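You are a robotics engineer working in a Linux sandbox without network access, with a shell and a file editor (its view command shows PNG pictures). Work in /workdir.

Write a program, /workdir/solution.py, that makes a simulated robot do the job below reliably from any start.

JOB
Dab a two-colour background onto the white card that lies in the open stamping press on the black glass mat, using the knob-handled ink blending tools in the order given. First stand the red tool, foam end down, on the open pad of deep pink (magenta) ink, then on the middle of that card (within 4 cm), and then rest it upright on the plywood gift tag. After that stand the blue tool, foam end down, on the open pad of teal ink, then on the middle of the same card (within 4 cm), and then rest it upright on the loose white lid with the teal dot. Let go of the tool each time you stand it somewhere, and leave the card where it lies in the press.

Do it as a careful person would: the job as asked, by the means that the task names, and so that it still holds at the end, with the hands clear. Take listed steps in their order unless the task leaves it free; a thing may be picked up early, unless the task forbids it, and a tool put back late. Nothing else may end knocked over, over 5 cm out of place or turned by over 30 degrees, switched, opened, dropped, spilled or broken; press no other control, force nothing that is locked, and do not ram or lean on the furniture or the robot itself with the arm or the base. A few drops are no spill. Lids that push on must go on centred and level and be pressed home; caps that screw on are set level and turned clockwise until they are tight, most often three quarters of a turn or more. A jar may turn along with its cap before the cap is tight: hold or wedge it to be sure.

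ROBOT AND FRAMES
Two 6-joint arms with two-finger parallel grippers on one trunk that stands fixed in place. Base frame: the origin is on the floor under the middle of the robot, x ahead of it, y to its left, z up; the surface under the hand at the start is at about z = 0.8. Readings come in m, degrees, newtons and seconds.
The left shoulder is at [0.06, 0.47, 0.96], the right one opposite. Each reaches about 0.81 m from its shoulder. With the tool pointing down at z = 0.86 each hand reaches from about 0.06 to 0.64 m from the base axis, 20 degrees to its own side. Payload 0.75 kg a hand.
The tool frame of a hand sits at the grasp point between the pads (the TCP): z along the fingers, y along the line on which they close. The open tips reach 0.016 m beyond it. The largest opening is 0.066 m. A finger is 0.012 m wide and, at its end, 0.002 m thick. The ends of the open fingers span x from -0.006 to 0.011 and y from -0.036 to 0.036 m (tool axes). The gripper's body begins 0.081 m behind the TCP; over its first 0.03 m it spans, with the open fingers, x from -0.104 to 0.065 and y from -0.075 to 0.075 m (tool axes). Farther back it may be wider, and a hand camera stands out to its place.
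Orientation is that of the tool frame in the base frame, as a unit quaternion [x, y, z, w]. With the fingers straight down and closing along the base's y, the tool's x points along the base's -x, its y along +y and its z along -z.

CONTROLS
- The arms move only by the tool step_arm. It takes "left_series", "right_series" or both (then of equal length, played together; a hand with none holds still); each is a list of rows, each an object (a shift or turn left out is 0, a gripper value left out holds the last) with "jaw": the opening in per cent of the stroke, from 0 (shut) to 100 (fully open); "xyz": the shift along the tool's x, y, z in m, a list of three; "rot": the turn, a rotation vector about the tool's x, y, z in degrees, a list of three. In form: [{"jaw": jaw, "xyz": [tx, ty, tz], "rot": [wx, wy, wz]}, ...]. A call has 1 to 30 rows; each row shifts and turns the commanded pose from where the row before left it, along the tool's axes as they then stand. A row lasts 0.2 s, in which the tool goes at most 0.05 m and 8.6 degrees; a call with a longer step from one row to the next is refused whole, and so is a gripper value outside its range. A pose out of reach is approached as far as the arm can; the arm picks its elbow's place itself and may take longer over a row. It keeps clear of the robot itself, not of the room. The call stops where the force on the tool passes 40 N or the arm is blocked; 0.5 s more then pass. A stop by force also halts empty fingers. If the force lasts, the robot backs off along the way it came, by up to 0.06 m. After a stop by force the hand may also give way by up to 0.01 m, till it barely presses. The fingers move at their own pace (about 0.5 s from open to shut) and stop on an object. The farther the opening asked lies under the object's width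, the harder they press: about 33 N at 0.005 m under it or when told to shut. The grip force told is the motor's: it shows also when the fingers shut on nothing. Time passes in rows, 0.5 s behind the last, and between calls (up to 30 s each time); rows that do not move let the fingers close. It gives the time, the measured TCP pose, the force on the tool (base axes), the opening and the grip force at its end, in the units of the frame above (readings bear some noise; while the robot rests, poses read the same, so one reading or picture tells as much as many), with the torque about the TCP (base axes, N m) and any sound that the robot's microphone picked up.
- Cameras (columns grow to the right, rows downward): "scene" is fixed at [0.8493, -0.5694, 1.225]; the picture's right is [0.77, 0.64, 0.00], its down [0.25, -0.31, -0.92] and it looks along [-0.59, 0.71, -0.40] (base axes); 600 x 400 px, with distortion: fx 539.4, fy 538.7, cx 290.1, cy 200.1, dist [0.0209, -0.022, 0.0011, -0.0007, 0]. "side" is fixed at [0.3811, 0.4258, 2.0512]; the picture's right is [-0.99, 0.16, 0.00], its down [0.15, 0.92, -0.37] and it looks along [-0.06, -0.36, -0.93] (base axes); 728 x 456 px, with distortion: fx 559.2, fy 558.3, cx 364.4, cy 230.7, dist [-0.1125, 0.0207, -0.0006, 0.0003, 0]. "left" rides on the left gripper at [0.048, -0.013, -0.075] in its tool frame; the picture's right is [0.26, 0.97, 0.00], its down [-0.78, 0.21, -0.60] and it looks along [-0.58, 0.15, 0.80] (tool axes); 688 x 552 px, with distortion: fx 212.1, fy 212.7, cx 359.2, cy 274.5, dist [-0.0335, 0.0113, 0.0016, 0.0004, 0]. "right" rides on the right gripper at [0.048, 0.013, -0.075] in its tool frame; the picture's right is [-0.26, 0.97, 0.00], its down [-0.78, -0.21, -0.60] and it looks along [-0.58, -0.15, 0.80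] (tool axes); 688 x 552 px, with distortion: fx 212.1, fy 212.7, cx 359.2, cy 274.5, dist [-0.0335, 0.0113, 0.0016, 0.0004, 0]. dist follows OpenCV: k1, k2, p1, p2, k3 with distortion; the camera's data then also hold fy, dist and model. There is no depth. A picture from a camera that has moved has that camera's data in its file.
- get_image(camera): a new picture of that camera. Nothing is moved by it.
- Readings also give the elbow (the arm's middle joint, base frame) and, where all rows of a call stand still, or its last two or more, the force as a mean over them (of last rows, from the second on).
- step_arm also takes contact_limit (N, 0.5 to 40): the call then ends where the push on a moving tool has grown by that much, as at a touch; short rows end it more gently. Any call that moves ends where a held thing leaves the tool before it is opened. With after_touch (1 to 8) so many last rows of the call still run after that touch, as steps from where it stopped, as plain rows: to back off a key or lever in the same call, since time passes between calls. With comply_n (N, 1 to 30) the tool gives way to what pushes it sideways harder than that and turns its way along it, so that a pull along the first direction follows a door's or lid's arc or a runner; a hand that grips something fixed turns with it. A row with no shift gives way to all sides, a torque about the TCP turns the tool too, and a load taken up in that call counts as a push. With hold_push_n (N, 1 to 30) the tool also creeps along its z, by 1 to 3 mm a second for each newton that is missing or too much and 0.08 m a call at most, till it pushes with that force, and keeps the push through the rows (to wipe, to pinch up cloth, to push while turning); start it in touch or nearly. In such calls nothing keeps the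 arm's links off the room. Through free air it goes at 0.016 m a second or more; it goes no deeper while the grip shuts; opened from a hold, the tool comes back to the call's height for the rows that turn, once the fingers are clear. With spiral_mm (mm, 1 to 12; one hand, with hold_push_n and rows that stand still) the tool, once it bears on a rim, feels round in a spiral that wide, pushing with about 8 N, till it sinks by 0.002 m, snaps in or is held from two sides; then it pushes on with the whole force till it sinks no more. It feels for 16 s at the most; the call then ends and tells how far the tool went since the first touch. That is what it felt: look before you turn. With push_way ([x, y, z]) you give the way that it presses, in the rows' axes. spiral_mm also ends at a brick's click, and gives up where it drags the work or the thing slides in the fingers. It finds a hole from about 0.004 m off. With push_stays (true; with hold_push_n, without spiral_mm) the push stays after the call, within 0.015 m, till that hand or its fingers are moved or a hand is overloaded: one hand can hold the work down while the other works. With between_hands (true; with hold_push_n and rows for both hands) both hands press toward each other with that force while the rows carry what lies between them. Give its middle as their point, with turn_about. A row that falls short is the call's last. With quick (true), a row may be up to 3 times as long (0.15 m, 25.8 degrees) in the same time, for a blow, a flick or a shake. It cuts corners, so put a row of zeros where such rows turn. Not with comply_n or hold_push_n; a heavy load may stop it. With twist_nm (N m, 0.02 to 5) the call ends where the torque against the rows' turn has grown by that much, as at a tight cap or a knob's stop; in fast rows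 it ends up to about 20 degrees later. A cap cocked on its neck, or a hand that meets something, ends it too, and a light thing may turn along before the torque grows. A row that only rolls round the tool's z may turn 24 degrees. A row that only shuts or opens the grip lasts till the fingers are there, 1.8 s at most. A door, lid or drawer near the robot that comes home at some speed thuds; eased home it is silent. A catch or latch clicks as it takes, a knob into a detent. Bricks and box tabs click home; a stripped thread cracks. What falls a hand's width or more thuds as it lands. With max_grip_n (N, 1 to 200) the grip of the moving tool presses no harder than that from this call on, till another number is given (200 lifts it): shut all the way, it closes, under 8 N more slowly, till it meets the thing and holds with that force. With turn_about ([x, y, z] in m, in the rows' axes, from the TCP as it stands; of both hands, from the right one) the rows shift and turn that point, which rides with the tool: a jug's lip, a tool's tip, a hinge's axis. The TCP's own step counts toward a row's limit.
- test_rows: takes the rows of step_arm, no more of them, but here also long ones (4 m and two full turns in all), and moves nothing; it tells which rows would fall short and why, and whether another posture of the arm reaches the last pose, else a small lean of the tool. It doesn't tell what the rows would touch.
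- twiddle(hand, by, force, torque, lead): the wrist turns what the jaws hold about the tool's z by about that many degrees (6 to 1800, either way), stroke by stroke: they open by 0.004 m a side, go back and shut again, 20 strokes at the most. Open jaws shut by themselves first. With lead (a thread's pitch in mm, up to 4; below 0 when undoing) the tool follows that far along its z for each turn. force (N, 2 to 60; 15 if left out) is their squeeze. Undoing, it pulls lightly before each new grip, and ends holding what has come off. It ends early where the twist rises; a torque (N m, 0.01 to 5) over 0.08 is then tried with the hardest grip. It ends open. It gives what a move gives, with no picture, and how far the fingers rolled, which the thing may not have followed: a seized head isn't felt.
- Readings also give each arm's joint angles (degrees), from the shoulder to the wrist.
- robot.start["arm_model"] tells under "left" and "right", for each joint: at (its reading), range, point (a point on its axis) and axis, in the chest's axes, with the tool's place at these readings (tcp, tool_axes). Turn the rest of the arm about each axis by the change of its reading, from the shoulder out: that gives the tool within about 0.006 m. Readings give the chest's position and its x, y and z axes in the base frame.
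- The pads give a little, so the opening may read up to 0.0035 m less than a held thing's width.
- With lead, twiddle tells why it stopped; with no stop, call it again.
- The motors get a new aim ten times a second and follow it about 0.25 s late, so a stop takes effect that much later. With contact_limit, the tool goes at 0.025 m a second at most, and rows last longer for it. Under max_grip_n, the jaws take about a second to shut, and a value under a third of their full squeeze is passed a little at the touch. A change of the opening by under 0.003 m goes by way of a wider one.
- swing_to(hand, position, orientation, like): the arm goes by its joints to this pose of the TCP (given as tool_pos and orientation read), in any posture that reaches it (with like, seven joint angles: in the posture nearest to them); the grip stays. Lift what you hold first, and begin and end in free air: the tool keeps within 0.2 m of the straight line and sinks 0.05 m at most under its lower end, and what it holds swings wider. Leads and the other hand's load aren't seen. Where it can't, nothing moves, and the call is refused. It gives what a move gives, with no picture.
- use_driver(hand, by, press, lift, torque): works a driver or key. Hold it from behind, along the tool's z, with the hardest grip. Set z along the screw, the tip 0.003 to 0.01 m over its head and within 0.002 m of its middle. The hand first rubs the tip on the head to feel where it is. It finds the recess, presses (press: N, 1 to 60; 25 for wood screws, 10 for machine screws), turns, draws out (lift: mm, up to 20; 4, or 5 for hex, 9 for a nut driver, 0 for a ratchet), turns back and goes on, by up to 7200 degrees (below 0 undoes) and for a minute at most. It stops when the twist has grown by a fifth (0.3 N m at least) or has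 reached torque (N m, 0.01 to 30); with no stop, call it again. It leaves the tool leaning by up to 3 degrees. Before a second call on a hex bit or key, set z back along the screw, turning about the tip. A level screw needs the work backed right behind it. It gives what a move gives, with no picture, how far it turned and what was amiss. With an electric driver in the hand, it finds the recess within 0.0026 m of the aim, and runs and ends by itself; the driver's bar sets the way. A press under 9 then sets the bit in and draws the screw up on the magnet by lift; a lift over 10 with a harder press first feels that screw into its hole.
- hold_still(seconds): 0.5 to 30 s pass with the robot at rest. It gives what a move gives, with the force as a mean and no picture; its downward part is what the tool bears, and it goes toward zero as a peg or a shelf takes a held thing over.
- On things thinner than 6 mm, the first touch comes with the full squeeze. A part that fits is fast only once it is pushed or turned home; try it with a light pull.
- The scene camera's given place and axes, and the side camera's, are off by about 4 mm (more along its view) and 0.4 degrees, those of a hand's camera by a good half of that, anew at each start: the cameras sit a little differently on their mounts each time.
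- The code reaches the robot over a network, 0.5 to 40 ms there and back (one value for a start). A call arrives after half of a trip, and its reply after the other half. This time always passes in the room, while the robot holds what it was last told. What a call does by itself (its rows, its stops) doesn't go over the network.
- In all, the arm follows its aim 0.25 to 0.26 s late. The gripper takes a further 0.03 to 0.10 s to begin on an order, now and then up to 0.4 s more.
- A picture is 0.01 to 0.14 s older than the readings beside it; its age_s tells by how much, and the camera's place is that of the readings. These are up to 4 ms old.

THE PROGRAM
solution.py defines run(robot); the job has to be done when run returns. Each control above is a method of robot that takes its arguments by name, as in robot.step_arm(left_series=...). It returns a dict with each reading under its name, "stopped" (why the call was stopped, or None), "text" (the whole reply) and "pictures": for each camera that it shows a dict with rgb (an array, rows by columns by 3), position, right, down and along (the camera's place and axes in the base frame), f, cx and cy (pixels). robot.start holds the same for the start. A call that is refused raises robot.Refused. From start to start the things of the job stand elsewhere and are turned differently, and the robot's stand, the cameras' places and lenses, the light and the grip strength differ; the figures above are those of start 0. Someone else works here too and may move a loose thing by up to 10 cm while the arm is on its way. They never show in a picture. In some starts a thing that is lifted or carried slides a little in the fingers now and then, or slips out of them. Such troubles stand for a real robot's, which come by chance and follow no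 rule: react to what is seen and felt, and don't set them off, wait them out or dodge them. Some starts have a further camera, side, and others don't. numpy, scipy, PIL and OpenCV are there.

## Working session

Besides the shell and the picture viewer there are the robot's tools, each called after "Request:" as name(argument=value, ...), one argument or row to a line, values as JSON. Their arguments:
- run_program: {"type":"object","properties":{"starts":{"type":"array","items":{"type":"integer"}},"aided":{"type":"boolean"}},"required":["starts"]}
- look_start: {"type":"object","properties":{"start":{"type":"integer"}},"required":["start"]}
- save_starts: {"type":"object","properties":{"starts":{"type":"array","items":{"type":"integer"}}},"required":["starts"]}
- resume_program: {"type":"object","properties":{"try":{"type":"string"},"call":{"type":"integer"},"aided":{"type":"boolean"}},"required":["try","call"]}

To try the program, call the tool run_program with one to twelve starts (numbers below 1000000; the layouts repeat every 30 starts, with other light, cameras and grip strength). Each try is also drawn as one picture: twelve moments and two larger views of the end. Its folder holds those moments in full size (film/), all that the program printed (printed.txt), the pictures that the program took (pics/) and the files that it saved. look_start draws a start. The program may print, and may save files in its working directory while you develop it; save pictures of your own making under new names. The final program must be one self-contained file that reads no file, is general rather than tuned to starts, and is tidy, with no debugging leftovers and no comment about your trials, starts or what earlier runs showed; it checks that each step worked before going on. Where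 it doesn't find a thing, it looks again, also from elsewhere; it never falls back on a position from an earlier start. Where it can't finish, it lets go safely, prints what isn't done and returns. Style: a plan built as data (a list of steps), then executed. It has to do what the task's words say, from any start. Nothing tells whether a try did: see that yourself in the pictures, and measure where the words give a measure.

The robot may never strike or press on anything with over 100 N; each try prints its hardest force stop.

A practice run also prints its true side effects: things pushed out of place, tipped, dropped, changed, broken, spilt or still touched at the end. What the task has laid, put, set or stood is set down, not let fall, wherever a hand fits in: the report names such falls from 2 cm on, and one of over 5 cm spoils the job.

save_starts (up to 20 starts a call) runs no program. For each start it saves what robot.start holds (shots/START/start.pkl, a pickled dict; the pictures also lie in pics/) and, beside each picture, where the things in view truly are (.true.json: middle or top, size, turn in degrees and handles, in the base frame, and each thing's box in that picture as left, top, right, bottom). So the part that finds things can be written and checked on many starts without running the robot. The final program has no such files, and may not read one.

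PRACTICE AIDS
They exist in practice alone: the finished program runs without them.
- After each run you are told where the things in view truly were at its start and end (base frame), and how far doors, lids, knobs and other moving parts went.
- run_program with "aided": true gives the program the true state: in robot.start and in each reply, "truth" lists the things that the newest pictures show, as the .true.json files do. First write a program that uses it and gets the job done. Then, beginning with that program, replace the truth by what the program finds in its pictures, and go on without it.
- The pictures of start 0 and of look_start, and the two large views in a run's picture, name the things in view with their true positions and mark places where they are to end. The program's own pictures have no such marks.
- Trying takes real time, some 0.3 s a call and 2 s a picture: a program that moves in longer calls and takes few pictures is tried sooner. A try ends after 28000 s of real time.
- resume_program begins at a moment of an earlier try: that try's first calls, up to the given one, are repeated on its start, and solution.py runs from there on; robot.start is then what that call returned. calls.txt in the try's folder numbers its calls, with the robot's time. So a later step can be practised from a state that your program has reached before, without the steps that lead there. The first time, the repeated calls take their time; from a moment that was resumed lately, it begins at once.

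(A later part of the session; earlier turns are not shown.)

```bash
cd /workdir && cat src/4_job.py
```

```text
# The job

KNOB_HEIGHT = .059
BETWEEN_TIPS = np.array([.004, 0, .008])
THINNEST_HOLD = .009
CRUISE = TABLE + .11
PITCHES = np.arange(30, 71, 2.5) * DEG
FLATTEST_GRIP = 76 * DEG
TOLERANCE = {"pink pad": .018, "teal pad": .018, "card": .025, "tag": .014, "lid": .02}
ATTEMPTS = 7

# The way in to a knob: how far the fingers are drawn back from it, and how far off they may be there.
APPROACH = [(.08, .015), (.025, .006), (0, .0028)]

# Points on the outside of the open fingers, the gripper's body and the wrist, in the tool frame.
HAND = np.vstack([beads([(.01, side * .036, .016), (.028, side * .062, -.046)], .02) for side in (1, -1)]
                 + [beads([(x, -y, z), (x, y, z)], .025) for x, y, z in
                    ((.066, .075, -.07), (.066, .075, -.1), (.06, .06, -.13), (.05, .04, -.16), (.04, .04, -.2),
                     (.02, .075, -.07), (-.03, .075, -.08), (-.07, .04, -.08), (-.104, .04, -.08))])

# Lookouts over the bench: distance from the shoulder, bearing, height and pitch.
LOOKOUTS = [(.42, -45, 1.04, 5), (.50, -45, 1.04, 30), (.50, -66, 1.02, 12), (.33, -45, 1.05, 0), (.55, -62, 1.02, 35),
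            (.55, -25, 1.02, 40), (.48, -15, 1.02, 12), (.64, -60, .99, 45), (.62, -35, .99, 50), (.33, -15, 1.04, 0)]


class Job:
    def __init__(self, robot):
        self.robot, self.arm = robot, Arm(robot, "left")
        self.world = World(self.arm.read)

    # Where the hand must go

    def true_pose(self, stance):
        return self.arm.pose(stance).nudged(self.world.error)

    def grasping(self, tool, pitch, between=BETWEEN_PADS):
        """The stance in which the fingers truly lean by this pitch, close across the tool and have its knob at this point."""
        knob = tool(KNOB_HEIGHT * UP)
        stance = np.r_[knob, pitch, 0]
        for _ in range(4):
            hand = self.true_pose(stance)
            out, _, up = turn(-self.arm.bearing(stance) * UP) @ hand.R[:, 2]
            x, y, _ = hand.R.T @ tool.R[:, 2]
            stance[3] += pitch - np.arctan2(out, -up)
            stance[4] = np.clip((stance[4] + np.arctan2(-y, -x) + np.pi) % (2 * np.pi) - np.pi, -170 * DEG, 170 * DEG)
            stance[:3] += knob - self.true_pose(stance)(between)
        return stance

    def placing(self, spot, lying=False):
        """The stance in which the held tool stands upright on this spot, or lies there with its knob outward."""
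        stance, in_hand = np.r_[spot, 0, 0], self.world.in_hand
        x, y, z = in_hand.R[:, 2]
        for _ in range(3):
            heading = turn(self.arm.bearing(stance) * UP)
            out, aside, up = heading.T @ turn(-self.world.error[:3]) @ (heading @ [1, 0, -.06] if lying else UP)
            roll = np.arcsin(np.clip(aside / np.hypot(x, y), -1, 1))
            stance[3] = np.arctan2(np.hypot(x, y) * np.cos(roll), -z) - np.arctan2(out, up)
            stance[4] = np.arctan2(y, -x) - roll
            stance[:3] += spot + lying * .016 * UP - self.true_pose(stance)(in_hand.p)
        return stance

    def pitch_for(self, tool, place):
        """How the fingers are to lean as they take the tool."""
        pose = self.world[tool]
        if not self.world.stands(tool):
            return min(np.arange(-25, 51, 5) * DEG, key=lambda pitch: self.awkwardness(tool, pitch))
        for pitch in PITCHES:
            ends = (self.grasping(level(foot + .03 * UP), pitch) for foot in (pose.p, self.world.spot(place)))
            if all(self.arm.joints(stance)[2] > 36 * DEG for stance in ends):
                break
        return pitch

    def awkwardness(self, tool, pitch):
        """Rates a grasp of a lying tool: within reach, closing level, and if possible leaning enough to stand it up."""
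        stance = self.grasping(self.world[tool], pitch, BETWEEN_TIPS)
        hand, above = self.true_pose(stance), self.arm.joints(self.grasping(self.world[tool], pitch, .06 * UP))
        strain = max(0, 28 * DEG - min(above[2], self.arm.joints(stance)[2])) + max(0, above[3] - 115 * DEG)
        leans_enough = -hand.R[:, 2] @ self.world[tool].R[:, 2] > np.cos(FLATTEST_GRIP - 6 * DEG)
        return (10 * strain + abs(hand.R[2, 1]) + .2 * abs(pitch) - .4 * leans_enough
                + 30 * max(0, .02 - self.clearance(stance, tool)))

    def grip_angle(self):
        return np.arccos(-self.world.in_hand.R[2, 2])

    def grip_suits(self, place):
        """Whether the tool, as it is held, can be stood on the place, or no other grip would reach farther."""
        reaches = self.arm.reaches(self.placing(self.world.spot(place)))
        return self.grip_angle() < FLATTEST_GRIP and (reaches or self.grip_angle() > PITCHES[-3])

    def clearance(self, stance, spared=None):
        """The gap between the hand, with what it holds, and the tools on the bench."""
        world = self.world
        points = np.vstack([HAND, world.in_hand(WITH_FOAM[:, ::4].reshape(-1, 3))]) if world.held else HAND
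        gaps = [1.0]
        for tool in TOOLS:
            if tool in world and tool not in (world.held, spared):
                x, y, z = (world[tool].inv() @ self.true_pose(stance))(points).T
                gaps.append(np.maximum(np.hypot(x, y) - .016, np.maximum(z - .071, -z)).min())
        return min(gaps)

    def travel(self, goal):
        """Goes up, across and down, no higher than it takes to clear the bench and the tools."""
        ends = self.arm.stance, goal
        needed = min(.03, *map(self.clearance, ends)) - .003
        for height in CRUISE - self.world.error[5] + np.arange(0, .13, .015):
            tops = [self.arm.within_reach(np.r_[end[:2], max(end[2], height), end[3:]], 6 * DEG) for end in ends]
            if all(self.clearance(stance) > needed for stance in np.linspace(*tops, 25)):
                break
        self.arm.go(*tops, goal)

    def rise(self, height):
        self.arm.go(self.arm.stance + [0, 0, height, 0, 0], pace=.012)

    # Looking

    def look(self, *wanted):
        if self.world.held and self.arm.width < THINNEST_HOLD:
            raise Setback(f"the {self.world.held} has slipped out of the fingers")
        picture = self.robot.get_image(camera="left")["pictures"]["left"]
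        return self.world.observe(picture, self.arm.read, self.arm.width, wanted)

    def lookout(self, distance, bearing, height, pitch):
        return np.r_[self.arm.around(distance, bearing, height), pitch * DEG, 0]

    def survey(self, *names):
        missing = set(names)
        self.world.astray |= missing
        for lookout in LOOKOUTS:
            self.travel(self.lookout(*lookout))
            missing -= set(self.look(*missing))
            if not missing:
                return
        raise Setback("cannot find the " + " or the ".join(sorted(missing)))

    def viewpoints(self, place):
        """Stances near a place from which it shows past the fingers and the held tool, best first."""
        world, view, spot, ranked = self.world, self.world.view, self.world.spot(place), []
        heading = turn(self.arm.bearing(spot) * UP)
        rim = world[place](KINDS[place].mesh[2])
        for back in (.02, .04, .06, .09, .13):
            for side in (0, .04, -.04, .07, -.07):
                for height in (.052, .08):
                    foot = np.r_[(spot + heading @ [-back, side, 0])[:2], TABLE + height]
                    stance = self.arm.within_reach(self.placing(foot), 8 * DEG)
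                    view.pose = self.true_pose(stance) @ world.mount
                    cost = 2.5 * np.hypot(back, side) + 3 * height + 20 * max(0, .025 - self.clearance(stance))
                    ranked.append((cost - min(view.shows(rim).mean(), .9), stance))
        return [stance for _, stance in sorted(ranked, key=lambda entry: entry[0])]

    def is_on(self, tool, place):
        offset = self.world[tool].p - self.world.spot(place)
        return self.world.stands(tool) and np.linalg.norm(offset[:2]) < TOLERANCE[place] and abs(offset[2]) < .009

    # Handling a tool

    def line_up(self, tool, place):
        """Brings the open fingers round the knob, with a look at each stage of the way in."""
        world, stage, pitch, repeats = self.world, 0, None, 0
        for _ in range(14):
            back, allowed = APPROACH[stage]
            between = (BETWEEN_PADS if world.stands(tool) else BETWEEN_TIPS) + back * UP
            if stage:
                goal = self.grasping(world[tool], pitch, between)
                self.arm.go(goal, pace=.012, learn=back > 0 or world.stands(tool))
                if not back and self.arm.stance[2] - goal[2] > .009:
                    raise Setback(f"something keeps the fingers from the {tool}")
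            else:
                pitch = self.pitch_for(tool, place)
                goal = self.grasping(world[tool], pitch, between)
                if not self.arm.reaches(self.grasping(world[tool], pitch, BETWEEN_TIPS)):
                    self.travel(goal + [0, 0, .06, 0, 0])
                    self.look(tool)
                    raise Setback(f"the {tool} is out of reach")
                self.travel(goal)
            if tool not in self.look(tool) and (back or world.stands(tool)):
                self.withdraw(.04)
                if tool not in self.look(tool):
                    self.survey(tool)
            miss = np.linalg.norm(((world["hand"].inv() @ world[tool])(KNOB_HEIGHT * UP) - between) * [.8, 1, .5])
            if miss > APPROACH[0][1]:
                stage = 0
            elif miss > allowed + .0005 * repeats:
                repeats += 1
            else:
                stage, repeats = stage + 1, 0
                if stage == len(APPROACH):
                    return
                if stage == len(APPROACH) - 1 and not world.stands(tool):
                    self.arm.jaws(65)
        raise Setback(f"cannot line up with the {tool}")

    def pick_up(self, tool, place):
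        if tool not in self.world:
            self.survey(tool)
        self.line_up(tool, place)
        self.arm.jaws(50, 42, 35, 0)
        if not .016 < self.arm.width < .028:
            raise Setback(f"the fingers have missed the {tool}")
        self.world.take(tool, self.arm.read)
        self.rise(.025)
        self.look()

    def sight(self, place):
        """Carries the held tool to where the place is seen from close by."""
        for attempt in range(6):
            expected = self.world.spot(place)
            self.travel(self.viewpoints(place)[attempt])
            if place not in self.look(place):
                if attempt % 2:
                    self.survey(place)
            elif np.linalg.norm(self.world.spot(place) - expected) < .03:
                return
        raise Setback(f"cannot get a close view of the {place}")

    def hover(self, place):
        """Brings the held tool upright over the middle of the place, as a picture confirms."""
        world = self.world
        self.sight(place)
        for _ in range(6):
            if not self.grip_suits(place):
                raise Setback(f"the {world.held} needs another grip for the {place}")
            spot = world.spot(place)
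            self.travel(self.placing(spot + .014 * UP))
            if place not in self.look(place):
                self.sight(place)
            elif np.linalg.norm(world.spot(place) - spot) < .01 and world.tilt(world.held) < 6 * DEG:
                return
        raise Setback(f"cannot line up with the {place}")

    def lower(self, spot, lying=False):
        """Lowers the held tool until the hand stops following, as the tool meets the surface."""
        self.arm.go(self.placing(spot + .005 * UP, lying), pace=.005)
        for depth in np.arange(.004, .021, .004):
            goal = self.placing(spot - depth * UP, lying)
            self.arm.go(goal, pace=.004, learn=False)
            if self.arm.stance[2] - goal[2] > .003:
                return

    def withdraw(self, distance):
        self.arm.go(self.arm.stance + np.r_[.008 * UP - distance * self.arm.read.R[:, 2], 0, 0], pace=.015)

    def let_go(self):
        self.arm.relax()
        self.arm.jaws(42, 60, 100)
        self.world.leave(self.arm.read)
        self.withdraw(.07)

    def park(self):
        """Puts the held tool down on a free patch of the table: upright if its grip allows, else ready to be raised."""
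        world, lying = self.world, self.grip_angle() > FLATTEST_GRIP
        others = [world[name].p for name in KINDS if name in world and name != world.held]
        spots = [self.arm.around(distance, bearing, TABLE) for distance in (.32, .36) for bearing in range(-55, -9, 9)]
        for spot in sorted(spots, key=lambda spot: -min(np.linalg.norm(spot - other) for other in others)):
            self.travel(self.placing(spot + .04 * UP, lying))
            self.look()
            if world.is_bare(spot):
                break
        self.lower(spot, lying)
        self.let_go()

    # Steps

    def find_things(self):
        right = Arm(self.robot, "right")
        right.swing(np.r_[right.shoulder + [.2, -.03, .14], 0, 0])
        self.arm.swing(self.lookout(*LOOKOUTS[0]))
        self.survey(*(name for name in KINDS if name not in self.world))

    def stand(self, tool, place):
        if not self.world.held:
            self.pick_up(tool, place)
        if not self.grip_suits(place):
            self.park()
            raise Setback(f"the {tool} needs another grip for the {place}")
        self.hover(place)
        self.lower(self.world.spot(place))
        self.look(place)
        if not self.is_on(tool, place):
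            raise Setback(f"the {tool} has not come down on the {place}")
        self.let_go()
        if tool not in self.look(tool, place):
            self.survey(tool)
        if not self.is_on(tool, place):
            raise Setback(f"the {tool} has not stayed upright on the {place}")

    def confirm(self, tool, place):
        if not self.world.held:
            self.survey(tool)
        if self.world.held or not self.is_on(tool, place):
            self.stand(tool, place)

    def leave_bench(self):
        if self.world.held:
            self.park()
        self.travel(self.lookout(*LOOKOUTS[0]))

    def recover(self):
        """Gets the hand into free air after a setback, and notes a tool that is no longer in it."""
        if self.world.held and self.arm.width < THINNEST_HOLD:
            self.world.lose()
        if not self.world.held:
            self.arm.jaws(100, 100)
        self.rise(np.clip(CRUISE + (0 if self.world.held else .06) - self.arm.stance[2], .005, .12))
        self.look(*(tool for tool in TOOLS if tool not in self.world))

    def carry_out(self, step):
        """Tries a step until it has worked. Gives None, or else the last thing that went wrong."""
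        for attempt in range(ATTEMPTS):
            try:
                if attempt:
                    self.recover()
                return getattr(self, step.action)(*step.things)
            except (Setback, self.robot.Refused) as setback:
                trouble = setback
        return trouble


def run(robot):
    job = Job(robot)
    for index, step in enumerate(PLAN):
        trouble = job.carry_out(step)
        if trouble:
            job.carry_out(PLAN[-1])
            print(f"Stopped: {trouble}. Not done:")
            for action, things in PLAN[index:-1]:
                print("-", action.replace("_", " "), " on ".join("the " + thing for thing in things))
            return
```

```bash
cd /workdir && cat src/1_geo.py && sed -n 1,215p src/2_eye.py
```

```text
"""Dabs a two-colour background onto the card in the stamping press with two knob-handled blending tools.

The left arm does the work. Its hand camera finds every thing by fitting the thing's outline to the picture, and the
same fit tells how the hand truly lies, which its readings do not.
"""
from collections import namedtuple

import cv2
import numpy as np
from scipy.spatial.transform import Rotation

Step = namedtuple("Step", "action things", defaults=[()])

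PLAN = [
    Step("find_things"),
    Step("stand", ("red tool", "pink pad")),
    Step("stand", ("red tool", "card")),
    Step("stand", ("red tool", "tag")),
    Step("stand", ("blue tool", "teal pad")),
    Step("stand", ("blue tool", "card")),
    Step("stand", ("blue tool", "lid")),
    Step("confirm", ("red tool", "tag")),
    Step("confirm", ("blue tool", "lid")),
    Step("leave_bench"),
]

UP = np.array([0.0, 0.0, 1.0])
DEG = np.pi / 180
TABLE = 0.8


# Geometry

def turn(vector):
    return cv2.Rodrigues(np.asarray(vector, float))[0]


def turn_vector(matrix):
    return Rotation.from_matrix(matrix).as_rotvec()


class Pose:
    def __init__(self, R, p):
        self.R, self.p = np.array(R, float), np.array(p, float)

    def __matmul__(self, other):
        return Pose(self.R @ other.R, self.R @ other.p + self.p)

    def __call__(self, points):
        return np.asarray(points, float) @ self.R.T + self.p

    def inv(self):
        return Pose(self.R.T, -self.R.T @ self.p)

    def nudged(self, twist):
        return Pose(turn(twist[:3]) @ self.R, self.p + twist[3:])

    def twist_from(self, other):
        return np.r_[turn_vector(self.R @ other.R.T), self.p - other.p]


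def level(position, yaw=0.0):
    return Pose(turn(yaw * UP), position)


def beads(corners, step=0.004):
    """Evenly spaced points along the lines through the corners."""
    corners = np.array(corners, float)
    return np.vstack([np.linspace(a, b, max(1, round(np.linalg.norm(b - a) / step)), endpoint=False)
                      for a, b in zip(corners, corners[1:])] + [corners[-1]])


def rectangle(length, width, radius):
    return [np.array([sx * (length / 2 - radius), sy * (width / 2 - radius)]) + radius * np.array([np.cos(a), np.sin(a)])
            for k, (sx, sy) in enumerate([(1, 1), (-1, 1), (-1, -1), (1, -1)])
            for a in (k + np.linspace(0, 1, 3)) * np.pi / 2]


def slab(corners, low, high):
    """A mesh (rings by points by xyz) of an upright prism."""
    outline = beads([*corners, corners[0]], np.ptp(corners) / 24)[:-1]
    return np.array([np.c_[outline * scale, np.full(len(outline), z)]
                     for scale, z in ((0, low), (1, low), (1, high), (0, high))])


def lathe(profile):
    """A mesh of a turned part, from (radius, height) pairs."""
    angle = np.linspace(0, 2 * np.pi, 32, endpoint=False)
    return np.array([np.c_[r * np.cos(angle), r * np.sin(angle), np.full(32, z)] for r, z in beads(profile)])


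# The things. A colour is a range each of hue (degrees), saturation and log brightness, with the table's wood as the standard.

Kind = namedtuple("Kind", "mesh colour pale least_fit")

HANDLE = [(.016, .013), (.0075, .0175), (.0065, .034), (.0123, .061), (.0084, .071), (0, .071)]
TOOL = lathe([(0, .008), (.016, .008), *HANDLE])
WITH_FOAM = lathe([(0, 0), (.016, 0), *HANDLE])
GLOSSY_TOP = .0685
FOAM_IN_FRONT = .03
FELT = slab(rectangle(.087, .060, .003), .012, .018)
LID = slab(rectangle(.105, .075, .007), .0012, .0123)
TAG = slab([(.042, .024), (-.0315, .024), (-.042, .0135), (-.042, -.0135), (-.0315, -.024), (.042, -.024)], .0029, .003)
SHEET = slab(rectangle(.217, .165, .0002), .0094, .0095)
KINDS = {
    "pink pad": Kind(FELT, [(10, 45), (.5, 9), (-9, 9)], False, .65),
    "teal pad": Kind(FELT, [(167, 210), (.35, 9), (-9, -.2)], False, .65),
    "lid": Kind(LID, [(-999, 999), (-1, .23), (-.6, 9)], False, .75),
    "card": Kind(SHEET, [(-999, 999), (-1, .3), (-.25, 9)], True, .65),
    "red tool": Kind(TOOL, [(-27, 7), (.33, 1), (-2.2, 9)], False, .7),
    "blue tool": Kind(TOOL, [(115, 167), (.15, .85), (-9, 9)], False, .7),
    "tag": Kind(TAG, [(-85, -35), (.14, .42), (-.5, 9)], True, .85),
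}
TOOLS = ("red tool", "blue tool")
FOAMS = {"red tool": [(-27, 45), (.55, 9), (-9, 9)], "blue tool": [(115, 210), (.4, 9), (-9, 9)]}
DOT = [(165, 210), (.4, 9), (-.8, 9)]
WOOD = [(-85, -30), (.17, .7), (-1.2, .6)]
GREY_FROM_WOOD = np.float32([-.19, .28, 0])
ON_LID = np.vstack([LID[2] * [scale, scale, 1] for scale in np.linspace(.1, .9, 9)])
ROUND_SHEET = np.vstack([SHEET[2] * [scale, scale, 1] for scale in (1.17, 1.33)])

# The white card lies on a larger sheet of scrap paper, which stands out from the press and is found first.
# PAPER is a millimetre grid over that sheet, and the card's middle lies within the part ROOM_FOR_CARD of it.
CARD_MM = np.array([141, 109])
PAPER = np.stack(np.meshgrid(np.arange(-108, 109), np.arange(-82, 83), [9.5]), -1)[:, :, 0] / 1000
ROOM_FOR_CARD = tuple(slice(side // 2, -(side // 2)) for side in CARD_MM[::-1])

BENCH_MIDDLE, BENCH_RADIUS = np.array([.47, .03, TABLE]), .45
STANDING_SIGHT, LYING_SIGHT = .45, .37
BETWEEN_PADS = np.array([.0025, 0, -.002])

# One finger as two convex parts, in the tool frame with y counted outward from its pad.
FINGER = np.array([[(9, 0, 16), (9, 2, 16), (1, 0, 16), (-21, 8, -59), (15, 28, -30), (21, 8, -60)],
                   [(15, 28, -30), (28, 27, -46), (28, 8, -46), (27, 32, -60), (21, 8, -68), (-21, 8, -59)]]) / 1000


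# Seeing

def sample(image, pixels):
    grid = np.clip(pixels, -9999, 9999).astype(np.float32)
    flat = cv2.remap(image, grid.reshape(len(grid), -1, 2), None, cv2.INTER_LINEAR)
    return flat.reshape(grid.shape[:-1] + image.shape[2:])


def beside(image, step):
    """For each pixel, the value of the one that lies this step away."""
    return cv2.warpAffine(image, np.c_[np.eye(2), -step], image.shape[::-1])


def contrast(kind, inner, outer):
    """How much a pair of (likeness, brightness) samples looks like the two sides of this kind's edge."""
    stands_out = 1 - outer[..., 0]
    if kind.pale:
        stands_out = np.maximum(stands_out, np.clip((inner[..., 1] - outer[..., 1]) / .15, 0, 1))
    return inner[..., 0] * stands_out


class Match(namedtuple("Match", "fits shown")):
    """The share of a thing's outline that the picture shows, and the share of that which lies on the thing's edge."""

    def confirms(self, kind, in_doubt):
        return self.shown > .25 and self.fits > kind.least_fit - (0 if in_doubt else .15) or self.shown > .1 and self.fits > .85

    def refutes(self, wanted):
        return self.shown > (.5 if wanted else .8) or self.shown > .4 and self.fits < .35


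class View:
    """A picture from the hand camera, with the camera's place in the room as far as it is known."""

    def __init__(self, picture, wood):
        rgb = cv2.GaussianBlur(np.asarray(picture["rgb"], np.float32), (0, 0), .8) + 6
        self.size = np.array(rgb.shape[1::-1])
        self.focal = np.array([picture["f"], picture.get("fy", picture["f"])])
        self.centre = np.array([picture["cx"], picture["cy"]])
        self.dist = np.array(picture.get("dist", np.zeros(5)), float)
        axes = np.array([picture["right"], picture["down"], picture["along"]]).T
        self.pose = Pose(Rotation.from_matrix(axes).as_matrix(), picture["position"])
        log = np.log(rgb)
        tone = np.dstack([log[..., 0] - log[..., 1], log[..., 2] - log[..., 1], log.mean(2)])
        woody = (abs(tone[..., 0] - .22) < .22) & (abs(tone[..., 1] + .37) < .22) & (tone[..., 2] > 4.2)
        if wood is None:
            wood = np.median(tone[woody] if woody.any() else tone.reshape(-1, 3), 0)
        self.wood = np.r_[wood[:2], np.median(tone[woody][:, 2]) if woody.mean() > .02 else wood[2]].astype(np.float32)
        red, blue, light = cv2.split(tone - self.wood - GREY_FROM_WOOD)
        self.tone = (np.degrees(np.arctan2(blue, red)) + 120) % 360 - 120, np.hypot(red, blue), light
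        self.rgb = rgb / np.exp(self.wood[2])
        self.free = np.ones(rgb.shape[:2], np.float32)
        self.layers = {name: np.dstack([self.likeness(kind.colour), light]) for name, kind in KINDS.items()}
        self.with_foam = {name: np.maximum(self.layers[name], np.dstack([self.likeness(FOAMS[name]), light])) for name in TOOLS}

    def likeness(self, colour):
        result = np.ones_like(self.free)
        for channel, (low, high), softness in zip(self.tone, colour, (9, .13, .4)):
            result *= np.clip(np.minimum(channel - low, high - channel) / softness + .5, 0, 1)
        return result

    def project(self, points):
        local = self.pose.inv()(points)
        x, y = (local[..., k] / np.maximum(local[..., 2], 1e-4) for k in (0, 1))
        k1, k2, p1, p2, k3 = self.dist
        r2 = np.minimum(x * x + y * y, 6)
        radial = 1 + r2 * (k1 + r2 * (k2 + r2 * k3))
        skew = 2 * np.clip(x * y, -3, 3)
        return np.stack([x * radial + p1 * skew + p2 * (r2 + 2 * np.minimum(x * x, 6)),
                         y * radial + p2 * skew + p1 * (r2 + 2 * np.minimum(y * y, 6))], -1) * self.focal + self.centre

    def on_plane(self, pixels, z):
        matrix = np.vstack([np.c_[np.diag(self.focal), self.centre], UP])
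        flat = cv2.undistortPoints(np.asarray(pixels, float).reshape(-1, 1, 2), matrix, self.dist).reshape(-1, 2)
        rays = np.c_[flat, np.ones(len(flat))] @ self.pose.R.T
        return self.pose.p + rays * ((z - self.pose.p[2]) / np.minimum(rays[:, 2], -1e-3))[:, None]

    def cover(self, mesh):
        mask = np.zeros(self.free.shape, np.uint8)
        pixels = np.clip(self.project(mesh) * 8, -3e4, 3e4).astype(np.int32)
        for low, high in zip(pixels, pixels[1:]):
            cv2.fillConvexPoly(mask, cv2.convexHull(np.vstack([low, high])), 1, shift=3)
        return mask

    def hide(self, mesh, margin):
        self.free[cv2.dilate(self.cover(mesh), np.ones((2 * margin + 1,) * 2)) > 0] = 0

    def shows(self, points):
        pixels = self.project(points)
        return ((pixels > 4) & (pixels < self.size - 5)).all(-1) & (sample(self.free, pixels) > .5)

    def share(self, colour, points):
        """The share of this colour among those of the points that the picture shows."""
        shown = self.shows(points)
        return sample(self.likeness(colour), self.project(points))[shown].sum() / max(shown.sum(), 1)

    def is_genuine(self, name, pose):
        """Tells things from their look-alikes: the lid has a teal dot, and the card's sheet has the press round it, not wood."""
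        if name == "lid":
            return self.share(DOT, pose(ON_LID)) > .015
        return name != "card" or self.share(WOOD, pose(ROUND_SHEET)) < .04

    def outline(self, mesh):
        """Points on the silhouette of a mesh, and the silhouette's outward normals in the picture."""
        ahead = np.roll(mesh, -1, 1)
        front = (np.cross(ahead[1:] - mesh[:-1], mesh[1:] - ahead[:-1]) * (self.pose.p - mesh[:-1])).sum(-1) > 0
        across, around = front != np.roll(front, 1, 1), front[1:] != front[:-1]
        a, b = np.vstack([mesh[:-1][across], mesh[1:-1][around]]), np.vstack([mesh[1:][across], ahead[1:-1][around]])
        along = (self.project(b) - self.project(a)) * np.where(np.r_[front[across], front[:-1][around]], 1, -1)[:, None]
        normals = along[:, ::-1] * [1, -1] / (np.linalg.norm(along, axis=1)[:, None] + 1e-9)
        outer = sample(self.cover(mesh), self.project((a + b) / 2) + 2 * normals) == 0
        return (a + b)[outer] / 2, normals[outer]

    def edges(self, name, pose, reach, tools):
        """Seeks a thing's edge across its expected outline, where the tools at these poses do not hide it.

        Gives the outline's points where an edge was found, their normals, the edge's offsets in pixels, and a Match.
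        """
        mesh, layer = KINDS[name].mesh, self.layers[name]
        if name in TOOLS and pose.inv()(self.pose.p)[2] < FOAM_IN_FRONT:
            mesh, layer = WITH_FOAM, self.with_foam[name]
        points, normals = self.outline(pose(mesh))
        matt = (points - pose.p) @ pose.R[:, 2] < GLOSSY_TOP
        points, normals = points[matt], normals[matt]
        shown = self.shows(points) if len(points) else np.zeros(1, bool)
        for tool in tools if shown.any() else ():
            behind = np.linalg.norm(points - self.pose.p, axis=1) > np.linalg.norm(tool(.06 * UP) - self.pose.p)
            shown &= ~behind | (sample(cv2.dilate(self.cover(tool(WITH_FOAM)), np.ones((5, 5))), self.project(points)) == 0)
        if shown.sum() < 8:
            return points[:0], normals[:0], np.zeros(0), Match(0, 0)
        points, normals = points[shown], normals[shown]
        offsets = np.arange(-reach - 3, reach + 3.1, .5)
        grid = self.project(points)[:, None] + offsets[:, None] * normals[:, None]
        layer, rgb, offsets = sample(layer, grid), sample(self.rgb, grid), offsets[6:-6]
        edge = contrast(KINDS[name], (layer[:, :-12] + layer[:, 2:-10]) / 2, (layer[:, 10:-2] + layer[:, 12:]) / 2)
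        slope = np.linalg.norm(rgb[:, 7:-5] - rgb[:, 5:-7], axis=2)
        free = sample(self.free, grid[:, 6:-6]) * ((grid[:, 6:-6] > 3) & (grid[:, 6:-6] < self.size - 4)).all(-1)
        merit = edge * free * np.sqrt(slope) * (1 - .4 * (offsets / reach) ** 2)
        best, each = merit.argmax(1), np.arange(len(points))
        weight = (abs(np.arange(len(offsets)) - best[:, None]) <= 3) * slope.astype(float) ** 4 + 1e-30
        offset, strength = weight @ offsets / weight.sum(1), (edge * free)[each, best] * (slope[each, best] > .012)
        match = Match(np.mean((abs(offset) < 1.6) * np.minimum(strength / (.9 if name == "tag" else .5), 1)), shown.mean())
        return points[strength > .25], normals[strength > .25], offset[strength > .25], match

    def flat_guesses(self, name):
        """Places where a flat thing's rectangle matches the picture as seen from above."""
        kind, cell = KINDS[name], .003
        half = round(BENCH_RADIUS / cell)
        x, y = np.meshgrid(*[np.arange(-half, half + 1) * cell] * 2)
        ground = BENCH_MIDDLE + np.dstack([x, y, np.full_like(x, kind.mesh[..., 2].mean())])
        plan = np.dstack([sample(self.layers[name], self.project(ground)), self.shows(ground)]).astype(np.float32)
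        length, width, height = np.ptp(kind.mesh, axis=(0, 1)) / cell
        slack, scores, yaws = round(2 + height / 4 + length / 100), [], np.arange(-90, 90, 7.5)
        for yaw in yaws:
            matrix = cv2.getRotationMatrix2D((half, half), yaw, 1)
            turned, score = cv2.warpAffine(plan, matrix, x.shape), 0
            for axis, out, span in ((1, length / 2, width), (0, width / 2, length)):
                for sign in (1, -1):
                    inner, outer = (np.roll(turned, sign * round(out + gap), axis) for gap in (-slack, slack))
                    edge = (contrast(kind, inner, outer) - .35) * inner[..., 2] * outer[..., 2]
                    box = (1, int(span) | 1) if axis else (int(span) | 1, 1)
                    score = score + cv2.blur(edge, box) * span / (2 * (length + width))
            scores.append(cv2.warpAffine(score.astype(np.float32), matrix, x.shape, flags=cv2.WARP_INVERSE_MAP))
        best, which = np.max(scores, 0), np.argmax(scores, 0)
        for _ in range(3):
            peak = np.unravel_index(best.argmax(), best.shape)
            if best[peak] < .15:
                break
            for flip in (0, 180) if name == "tag" else (0,):
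                yield level([*ground[peak][:2], TABLE], (yaws[which[peak]] + flip) * DEG)
```

```bash
cd /workdir && sed -n 215,432p src/2_eye.py; cat src/fault_release.py; cat t12.py; cat src/dev.py src/devmatch.py
```

```text
                yield level([*ground[peak][:2], TABLE], (yaws[which[peak]] + flip) * DEG)
            best[np.hypot(x - x[peak], y - y[peak]) < width * cell * .6] = 0

    def card_votes(self, sheet):
        """Rates each place for the card on its sheet. The card is the cleaner and creamier paper, and may show a dark seam."""
        shown = self.shows(sheet(PAPER))
        paper = np.log(sample(self.rgb, self.project(sheet(PAPER))) + 1e-3) + self.wood[2]
        light, cream = paper.min(2), paper[..., 1] - paper[..., 2]
        lit = cv2.erode(np.float32(shown & (light > np.median(light[shown]) - .4)), np.ones((3, 3)))
        clean = lit * np.clip(1.75 - cv2.morphologyEx(light * lit, cv2.MORPH_BLACKHAT, np.ones((9, 9))) / .03, 0, 1)
        matt = clean * (paper[..., 1:].max(2) < np.log(256))
        votes = 6 * cv2.blur(clean - lit, (CARD_MM - 8).tolist())
        for out in np.array([(1, 0), (-1, 0), (0, 1), (0, -1)]):
            step = np.clip((beside(cream, -3 * out) - beside(cream, 3 * out)) / .02, -1, 1)
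            seam = np.clip((np.minimum(beside(light, -2 * out), beside(light, 2 * out)) - light) / .015 - .3, 0, 1)
            edge = (step * beside(matt, -3 * out) * beside(matt, 3 * out)
                    + cv2.dilate(seam * lit * beside(clean, -3 * out), np.ones(1 + 2 * abs(out[::-1]))))
            votes += beside(cv2.blur(edge, np.where(out, 1, CARD_MM).tolist()), out * (CARD_MM // 2)) / 4
        return votes[ROOM_FOR_CARD]

    def tool_guesses(self, name, height_at, may_lie):
        """A standing pose, and maybe two lying ones, for each patch of a tool's colour and of about its size."""
        patches = cv2.morphologyEx(((self.layers[name][..., 0] * self.free) > .5).astype(np.uint8), cv2.MORPH_OPEN, np.ones((3, 3)))
        count, labels, stats, middles = cv2.connectedComponentsWithStats(patches)
        for label in 1 + np.argsort(-stats[1:, cv2.CC_STAT_AREA])[:6]:
            base = height_at(self.on_plane(middles[label], TABLE + .04)[0])
            standing = level(self.on_plane(middles[label], base + .038)[0] - .038 * UP)
            expected, distance = (self.cover(standing(TOOL)) * self.free).sum(), np.linalg.norm(standing.p - self.pose.p)
            size = stats[label, cv2.CC_STAT_AREA] / (expected + 1)
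            if distance < STANDING_SIGHT and .35 < size < 2:
                yield standing
            if may_lie and distance < LYING_SIGHT and .15 < size < 2:
                spread = self.on_plane(np.argwhere(labels == label)[:, ::-1], base + .014)
                axis = np.linalg.svd(spread - spread.mean(0), full_matrices=False)[2][0]
                for way in (axis, -axis):
                    yield Pose(turn(np.cross(UP, way) * 93.5 * DEG), spread.mean(0) - .038 * way + .002 * UP)


Belief = namedtuple("Belief", "poses spread")
SLOT = {name: slice(6 * k, 6 * k + 6) for k, name in enumerate(["hand", *KINDS])}


def renewed(belief, name, pose, doubt, pivot=0.0):
    """The belief with one pose replaced; doubt is the deviation of its turn and shift at a height on its axis."""
    spread, lever = belief.spread.copy(), np.eye(6)
    lever[3:, :3] = np.cross(np.eye(3), pivot * pose.R[:, 2])
    spread[SLOT[name], :] = spread[:, SLOT[name]] = 0
    spread[SLOT[name], SLOT[name]] = lever @ np.diag(np.square(doubt)) @ lever.T
    return Belief({**belief.poses, name: pose}, spread)


def fit(view, mount, prior, poses, names, reaches=(24, 16, 10, 6, 4, 3)):
    """Moves the hand and the named things until their outlines lie on the picture's edges."""
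    poses, trust = dict(poses), np.linalg.inv(prior.spread)
    for reach in reaches:
        view.pose = poses["hand"] @ mount
        rows, offsets, weights, matches = [np.zeros((0, len(trust)))], [np.zeros(0)], [np.zeros(0)], {}
        for name in names:
            tools = [poses[tool] for tool in TOOLS if tool in names and tool != name]
            points, normals, offset, matches[name] = view.edges(name, poses[name], reach, tools)
            if len(points):
                push = np.stack([((view.project(points + 1e-5 * axis) - view.project(points)) * normals).sum(1) / 1e-5
                                 for axis in np.eye(3)], 1)
                row = np.zeros((len(points), len(trust)))
                for mover, sign in ((name, 1), ("hand", -1)):
                    row[:, SLOT[mover]] = sign * np.c_[np.cross(points - poses[mover].p, push), push]
                rows.append(row)
                offsets.append(offset)
                weights.append(np.full(len(points), min(1, 25 / len(points)) / max(.7, reach / 8) ** 2))
        rows, offsets, weights = np.vstack(rows), np.concatenate(offsets), np.concatenate(weights)
        gone, step = np.zeros(len(trust)), np.zeros(len(trust))
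        for name in poses:
            gone[SLOT[name]] = poses[name].twist_from(prior.poses[name])
        for scale in np.geomspace(reach / 2, max(.6, reach / 8), 5):
            weight = weights / (1 + ((rows @ step - offsets) / scale) ** 2)
            information = trust + rows.T @ (rows * weight[:, None])
            step = np.linalg.solve(information, rows.T @ (weight * offsets) - trust @ gone)
        poses = {name: pose.nudged(step[SLOT[name]]) for name, pose in poses.items()}
    view.pose = poses["hand"] @ mount
    return Belief(poses, np.linalg.inv(information)), matches


class World:
    """Where the things and the hand truly are, kept up from picture to picture by a Kalman filter."""

    def __init__(self, read):
        self.read, self.wood, self.view, self.mount = read, None, None, None
        self.held, self.in_hand, self.astray = None, None, set(KINDS)
        self.card_votes = np.zeros(PAPER[ROOM_FOR_CARD].shape[:2])
        self.belief = renewed(Belief({}, np.eye(6 * len(SLOT))), "hand", read, [3.5 * DEG] * 3 + [.007] * 3)

    def __getitem__(self, name):
        return self["hand"] @ self.in_hand if name == self.held else self.belief.poses[name]

    def __contains__(self, name):
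        return name in self.belief.poses

    @property
    def error(self):
        return self["hand"].twist_from(self.read)

    def spot(self, name):
        """The middle of a thing's top face."""
        if name == "card":
            odds = np.exp((self.card_votes - self.card_votes.max()) / .04)
            return self[name](np.tensordot(odds / odds.sum(), PAPER[ROOM_FOR_CARD]))
        return self[name].p + KINDS[name].mesh[..., 2].max() * UP

    def height_at(self, point):
        return max([TABLE] + [self.spot(name)[2] for name, kind in KINDS.items() if name in self and name not in TOOLS
                              and (abs(self[name].inv()(point)) < kind.mesh.max((0, 1)))[:2].all()])

    def is_bare(self, spot):
        """Whether the newest picture shows plain wood about this point of the table."""
        ground = spot + lathe([(.02, 0), (.07, 0)])
        return self.view.shows(ground).mean() > .2 and self.view.share(WOOD, ground) > .8

    def tilt(self, tool):
        return np.arccos(min(1, self[tool].R[2, 2]))

    def stands(self, tool):
        return self.tilt(tool) < 12 * DEG

    def follow(self, read):
        """Carries the hand's error over to a new reading, with more doubt the farther the hand has gone."""
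        moved = read.twist_from(self.read)
        way = np.linalg.norm(moved[3:]) + .3 * np.linalg.norm(moved[:3])
        keep = np.ones(len(self.belief.spread))
        keep[3:6] = np.exp(-way / .5)
        noise = np.tile([1e-12, 1e-12, 1e-5, 2.5e-7, 2.5e-7, 1e-12], len(SLOT))
        noise[:6] = [(.3 * DEG) ** 2 + (1.5 * DEG) ** 2 * way / .2] * 3 + [1e-6 + .007 ** 2 * (1 - keep[3] ** 2)] * 3
        self.belief = Belief({**self.belief.poses, "hand": read.nudged(self.error * keep[:6])},
                             self.belief.spread * np.outer(keep, keep) + np.diag(noise))
        self.read = read

    def observe(self, picture, read, width, wanted):
        """Takes in a picture, seeking the wanted things and the tools if they are astray. Gives the names of those seen."""
        self.follow(read)
        view = self.view = View(picture, self.wood)
        self.wood, self.mount = view.wood, read.inv() @ view.pose
        view.pose = self.mount
        for part in FINGER:
            for side in (1, -1):
                view.hide(np.array([(part + [0, width / 2, 0]) * [1, side, 1]] * 2), 4)
        held_seen = self.held and self.check_grip()

        prior, known = self.belief, [name for name in KINDS if name in self and name != self.held]
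        belief, matches = fit(view, self.mount, prior, prior.poses, known)
        seen = [name for name in known if matches[name].confirms(KINDS[name], name in self.astray)]
        belief, _ = fit(view, self.mount, prior, belief.poses if seen else prior.poses, seen, (4, 3))
        self.astray |= {name for name in known if matches[name].refutes(name in wanted)}
        for name in KINDS:
            to_beat = matches[name].fits + .15 if name in seen else 0
            if name in wanted + TOOLS and name in self.astray and name != self.held and to_beat < .98:
                others = [other for other in seen if other != name]
                found = self.seek(name, prior, belief, others, to_beat, name in wanted)
                if found:
                    (prior, belief), seen = found, others + [name]
        self.astray -= set(seen)
        self.belief = belief
        view.pose = self["hand"] @ self.mount
        if "card" in seen and view.shows(self["card"](PAPER)).mean() > .1:
            self.card_votes += view.card_votes(self["card"])
        return seen + [self.held] if held_seen else seen

    def seek(self, name, prior, belief, seen, to_beat, may_lie):
        """Seeks a thing all over the picture. Gives the beliefs before and after fitting the best find, or None."""
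        view, best, found = self.view, 0, None
        least_shown = .45 if name in self and name not in TOOLS else .65
        view.pose = belief.poses["hand"] @ self.mount
        for guess in list(view.tool_guesses(name, self.height_at, may_lie) if name in TOOLS else view.flat_guesses(name)):
            tilt = .005 if guess.R[2, 2] > .5 else .04
            doubt = [tilt, tilt, .3, .03, .03, .005] if name in TOOLS else [1e-3, 1e-3, .3, .03, .03, 3e-4]
            trial = renewed(prior, name, guess, doubt)
            result, matches = fit(view, self.mount, trial, {**belief.poses, name: guess}, seen + [name])
            fits, shown = matches[name]
            merit = fits + .15 * guess.R[2, 2]
            if (fits > max(KINDS[name].least_fit, to_beat) and shown > least_shown and merit > best
                    and view.is_genuine(name, result.poses[name])):
                best, found = merit, (trial, result)
        return found

    def check_grip(self):
        """Measures how the held tool sits in the fingers, and hides it from the other fits."""
        view, best = self.view, .5
        still = renewed(self.belief, "hand", level([0, 0, 0]), [1e-5] * 6)
        before = self.in_hand
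        height = before.inv()(BETWEEN_PADS)[2]
        pivot = before(height * UP)
        for swing, slide, reaches in [(0, 0, (6, 4, 3))] + [(swing, slide, (16, 10, 6, 4, 3)) for slide in (0, .006)
                                                             for swing in (0, 15, -15, 30, -30)]:
            guess = Pose(turn([0, swing * DEG, 0]), pivot) @ Pose(before.R, before.p - pivot - slide * before.R[:, 2])
            prior = renewed(still, self.held, guess, [.03, .15, .03, .002, .001, .002], height)
            result, matches = fit(view, self.mount, prior, prior.poses, [self.held], reaches)
            if matches[self.held].fits > best + .03:
                best, self.in_hand = matches[self.held].fits, result.poses[self.held]
            if best > .8:
                break
        view.hide(self.in_hand(WITH_FOAM), 3)
        return best > .5

    def take(self, tool, read):
        self.follow(read)
        self.in_hand, self.held = self["hand"].inv() @ self[tool], tool

    def leave(self, read):
        self.follow(read)
        pose = self[self.held]
        if self.stands(self.held):
            pose = level([*pose.p[:2], self.height_at(pose.p)])
        tilt = .005 if self.stands(self.held) else .05
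        self.belief = renewed(self.belief, self.held, pose, [tilt, tilt, .1, .01, .01, .002])
        self.held = None

    def lose(self):
        del self.belief.poses[self.held]
        self.astray.add(self.held)
        self.held = None

def inject(robot,say,S):
    PLAN[1:-1]=[Step('stand',('red tool','card'))]*28; K=[0]
    def let_go(J):
        v=K[0]%4 if K[0]<28 else 0; K[0]+=1; A=J.arm; say('VARIANT',v); w=A.width/.066*100
        A.relax()
        if v==0: A.jaws(42,60,100)
        if v==1: A.jaws(w-.7,w-.7,w-.7,w+4.5,60,100)
        if v==2:
            A.send([{'jaw':0}]*3,max_grip_n=1.5); say('soft',S['r']['left_grasp_force'],A.width); A.send([{'jaw':42},{'jaw':60},{'jaw':100}],max_grip_n=1.5); A.send([{'jaw':100}],max_grip_n=200)
        if v==3:
            A.jaws(w-.7); A.jaws(w+4.2); A.jaws(60,100)
        J.world.leave(A.read); J.withdraw(.07)
    Job.let_go=let_go
from cache import *
d=sys.argv[1]; N=int(sys.argv[2]); name=sys.argv[3]
E=events(d); W=World(Pose(E[0][3],E[0][4]))
for e in E:
    if e[0]=='observe' and e[1]==N:
        o=World.seek
        def seek(s,nm,prior,belief,seen,to_beat,may_lie):
            if nm==name:
                view=s.view; view.pose=belief.poses['hand']@s.mount; print('cam',view.pose.p*1000)
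                cv2.imwrite('v/b.png',cv2.resize(np.hstack([view.layers[nm][60:220,230:390,0]*255,view.rgb[60:220,230:390,0]*100]),None,fx=3,fy=3))
                for g in view.tool_guesses(nm,s.height_at,may_lie):
                    tilt=.005 if g.R[2,2]>.5 else .1
                    r,m=fit(view,s.mount,renewed(prior,nm,g,[tilt,tilt,.3,.03,.03,.005]),{**belief.poses,nm:g},seen+[nm])
                    print(g.p*1000,g.R[:,2]*100,'->',r.poses[nm].p*1000,r.poses[nm].R[:,2]*100,m[nm]); view.pose=belief.poses['hand']@s.mount
            return o(s,nm,prior,belief,seen,to_beat,may_lie)
        World.seek=seek; step(W,e); print([ (t['name'],t['centre'],t.get('tilt')) for t in e[7] or [] if 'blend' in t['name']]); break
    step(W,e)


# ---- development logging ----
import pickle as _pk, traceback as _tb
_run=run
def inject(robot,say,S): pass
def run(robot):
    LOG=open('trace.txt','w'); np.set_printoptions(suppress=True,precision=1,linewidth=250); S=dict(t=0,n=0,truth=None); EV=[]
    def say(*a): print(f"[{S['n']:3d} {S['t']:5.1f}]",*a,file=LOG,flush=True)
    class P:
        start=robot.start; Refused=robot.Refused
        def __getattr__(s,k):
            def f(**a):
                r=getattr(robot,k)(**a); S['n']+=1; S['t']=r.get('t',S['t'])
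                if k=='get_image': S['truth']=r.get('truth')
                else: S['r']=r
                if r.get('stopped'): say('STOPPED',r['stopped'])
                odd=[l for l in r.get('text','').split('\n') if any(w in l.lower() for w in('sound','thud','short','heard'))]
                if odd: say('TEXT',odd)
                return r
            return f
    def wrap(C,name,after):
        o=getattr(C,name)
        def f(s,*a,**k):
            r=o(s,*a,**k); after(s,r,*a,**k); return r
        setattr(C,name,f)
    def announce(name):
        o=getattr(Job,name)
        def f(s,*a,**k):
            say('==',name,*[x if isinstance(x,str) else np.round(x,3).tolist() if isinstance(x,(float,np.ndarray)) else '.' for x in a])
            try: return o(s,*a,**k)
            except Setback as e: say('!! Setback in',name,e); raise
        setattr(Job,name,f)
    for n in ('pick_up','survey','let_go','stand','hover','park','recover','confirm'):
        if hasattr(Job,n): announce(n)
    def obs(W,seen,pic,read,width,wanted):
        e=W.error; EV.append(('observe',S['n'],{k:v for k,v in pic.items() if k!='rgb'},read.R,read.p,width,tuple(wanted),S['truth']))
        m=' '.join(f"{n[:4]}{'*' if n in seen else ':'}{m.fits:.2f}/{m.shown:.1f}" for n,m in W.matches.items() if m.shown>0); x=''
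        if W.held:
            T=W['hand']@W.in_hand; x=f"HELD {W.grip_match:.2f} knob {W.in_hand(.059*UP)*1000} axis {np.degrees(np.arctan2(-W.in_hand.R[0,2],-W.in_hand.R[2,2])):.0f} tilt {np.degrees(T.R[:2,2])} footz {T.p[2]:.4f}"
            if S['truth']:
                tt=sorted([t for t in S['truth'] if 'blending' in t['name']],key=lambda t:np.linalg.norm(t['centre']-T.p))
                if tt: x+=f" TRUE z {tt[0]['centre'][2]-.0355:.4f} tilt {tt[0].get('tilt')}"
        say('look',e[:3]/DEG,e[3:]*1000,m,x,'FOUND '+','.join(W.found) if W.found else '','CARD %s'%(W['card'].inv()(W.spot('card'))[:2]*1000) if 'card' in seen else '')
        v=W.view; im=np.array(pic['rgb']).copy()
        im[(v.free>0)&(cv2.erode(v.free,np.ones((3,3)))==0)]=(255,255,0)
        for n in KINDS:
            if n in W:
                for a in v.project(v.outline((W['hand']@W.in_hand if n==W.held else W[n])(KINDS[n].mesh))[0]).round().astype(int):
                    if (a>=0).all() and (a<v.size-1).all(): im[a[1]:a[1]+2,a[0]:a[0]+2]=(0,255,0) if n in seen else (255,0,0)
        cv2.imwrite(f"ov_{S['n']:03d}.jpg",im[:340,:,::-1])
    wrap(World,'observe',obs)
    wrap(World,'take',lambda W,r,tool,read:EV.append(('take',tool,read.R,read.p)))
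    wrap(World,'lose',lambda W,r:EV.append(('lose',)))
    wrap(World,'leave',lambda W,r,read,*a:EV.append(('leave',read.R,read.p,*a)))
    wrap(Arm,'go',lambda A,r,*g,**k:say('go',np.round(g[-1][:3],3).tolist(),g[-1][3:]/DEG,'err',(A.stance-g[-1])[:3]*1000,(A.stance-g[-1])[3:]/DEG,'e %.0f'%(A.joints(A.stance)[2]/DEG),'F',S['r']['left_contact_force'],'w',A.width))
    wrap(Job,'let_go',lambda J,r:say('lag',((J.arm.lag-J.arm.USUAL_LAG)/DEG).ravel()))
    for n in ('jaws','relax'):
        def f(A,*g,o=getattr(Arm,n),n=n):
            b=A.read.p; o(A,*g); say(n,g,A.width,S['r']['left_grasp_force'],'jump',(A.read.p-b)*1000,'F',S['r']['left_contact_force'])
        setattr(Arm,n,f)
    inject(robot,say,S)
    try: _run(P())
    except Exception: say(_tb.format_exc()); print('CRASH',_tb.format_exc()[-300:])
    _pk.dump(EV,open('events.pkl','wb'))

_fit=fit; _LAST={}
def fit(view,mount,prior,poses,names,*a):
    r=_fit(view,mount,prior,poses,names,*a); _LAST.setdefault('calls',[]).append(r); return r
_obs,_seek,_grip=World.observe,World.seek,World.check_grip
def _check(W):
    _LAST['calls']=[]; r=_grip(W); W.grip_match=max(m[W.held].fits for _,m in _LAST['calls']); _LAST['calls']=[]; return r
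def _sk(W,name,*a):
    r=_seek(W,name,*a)
    if r: W.found[name]=[m for b,m in _LAST['calls'] if b is r[1]][0][name]
    return r
def _observe(W,*a):
    _LAST['calls']=[]; W.found={}; r=_obs(W,*a); W.matches={**_LAST['calls'][0][1],**W.found}; return r
World.observe,World.seek,World.check_grip=_observe,_sk,_check
```

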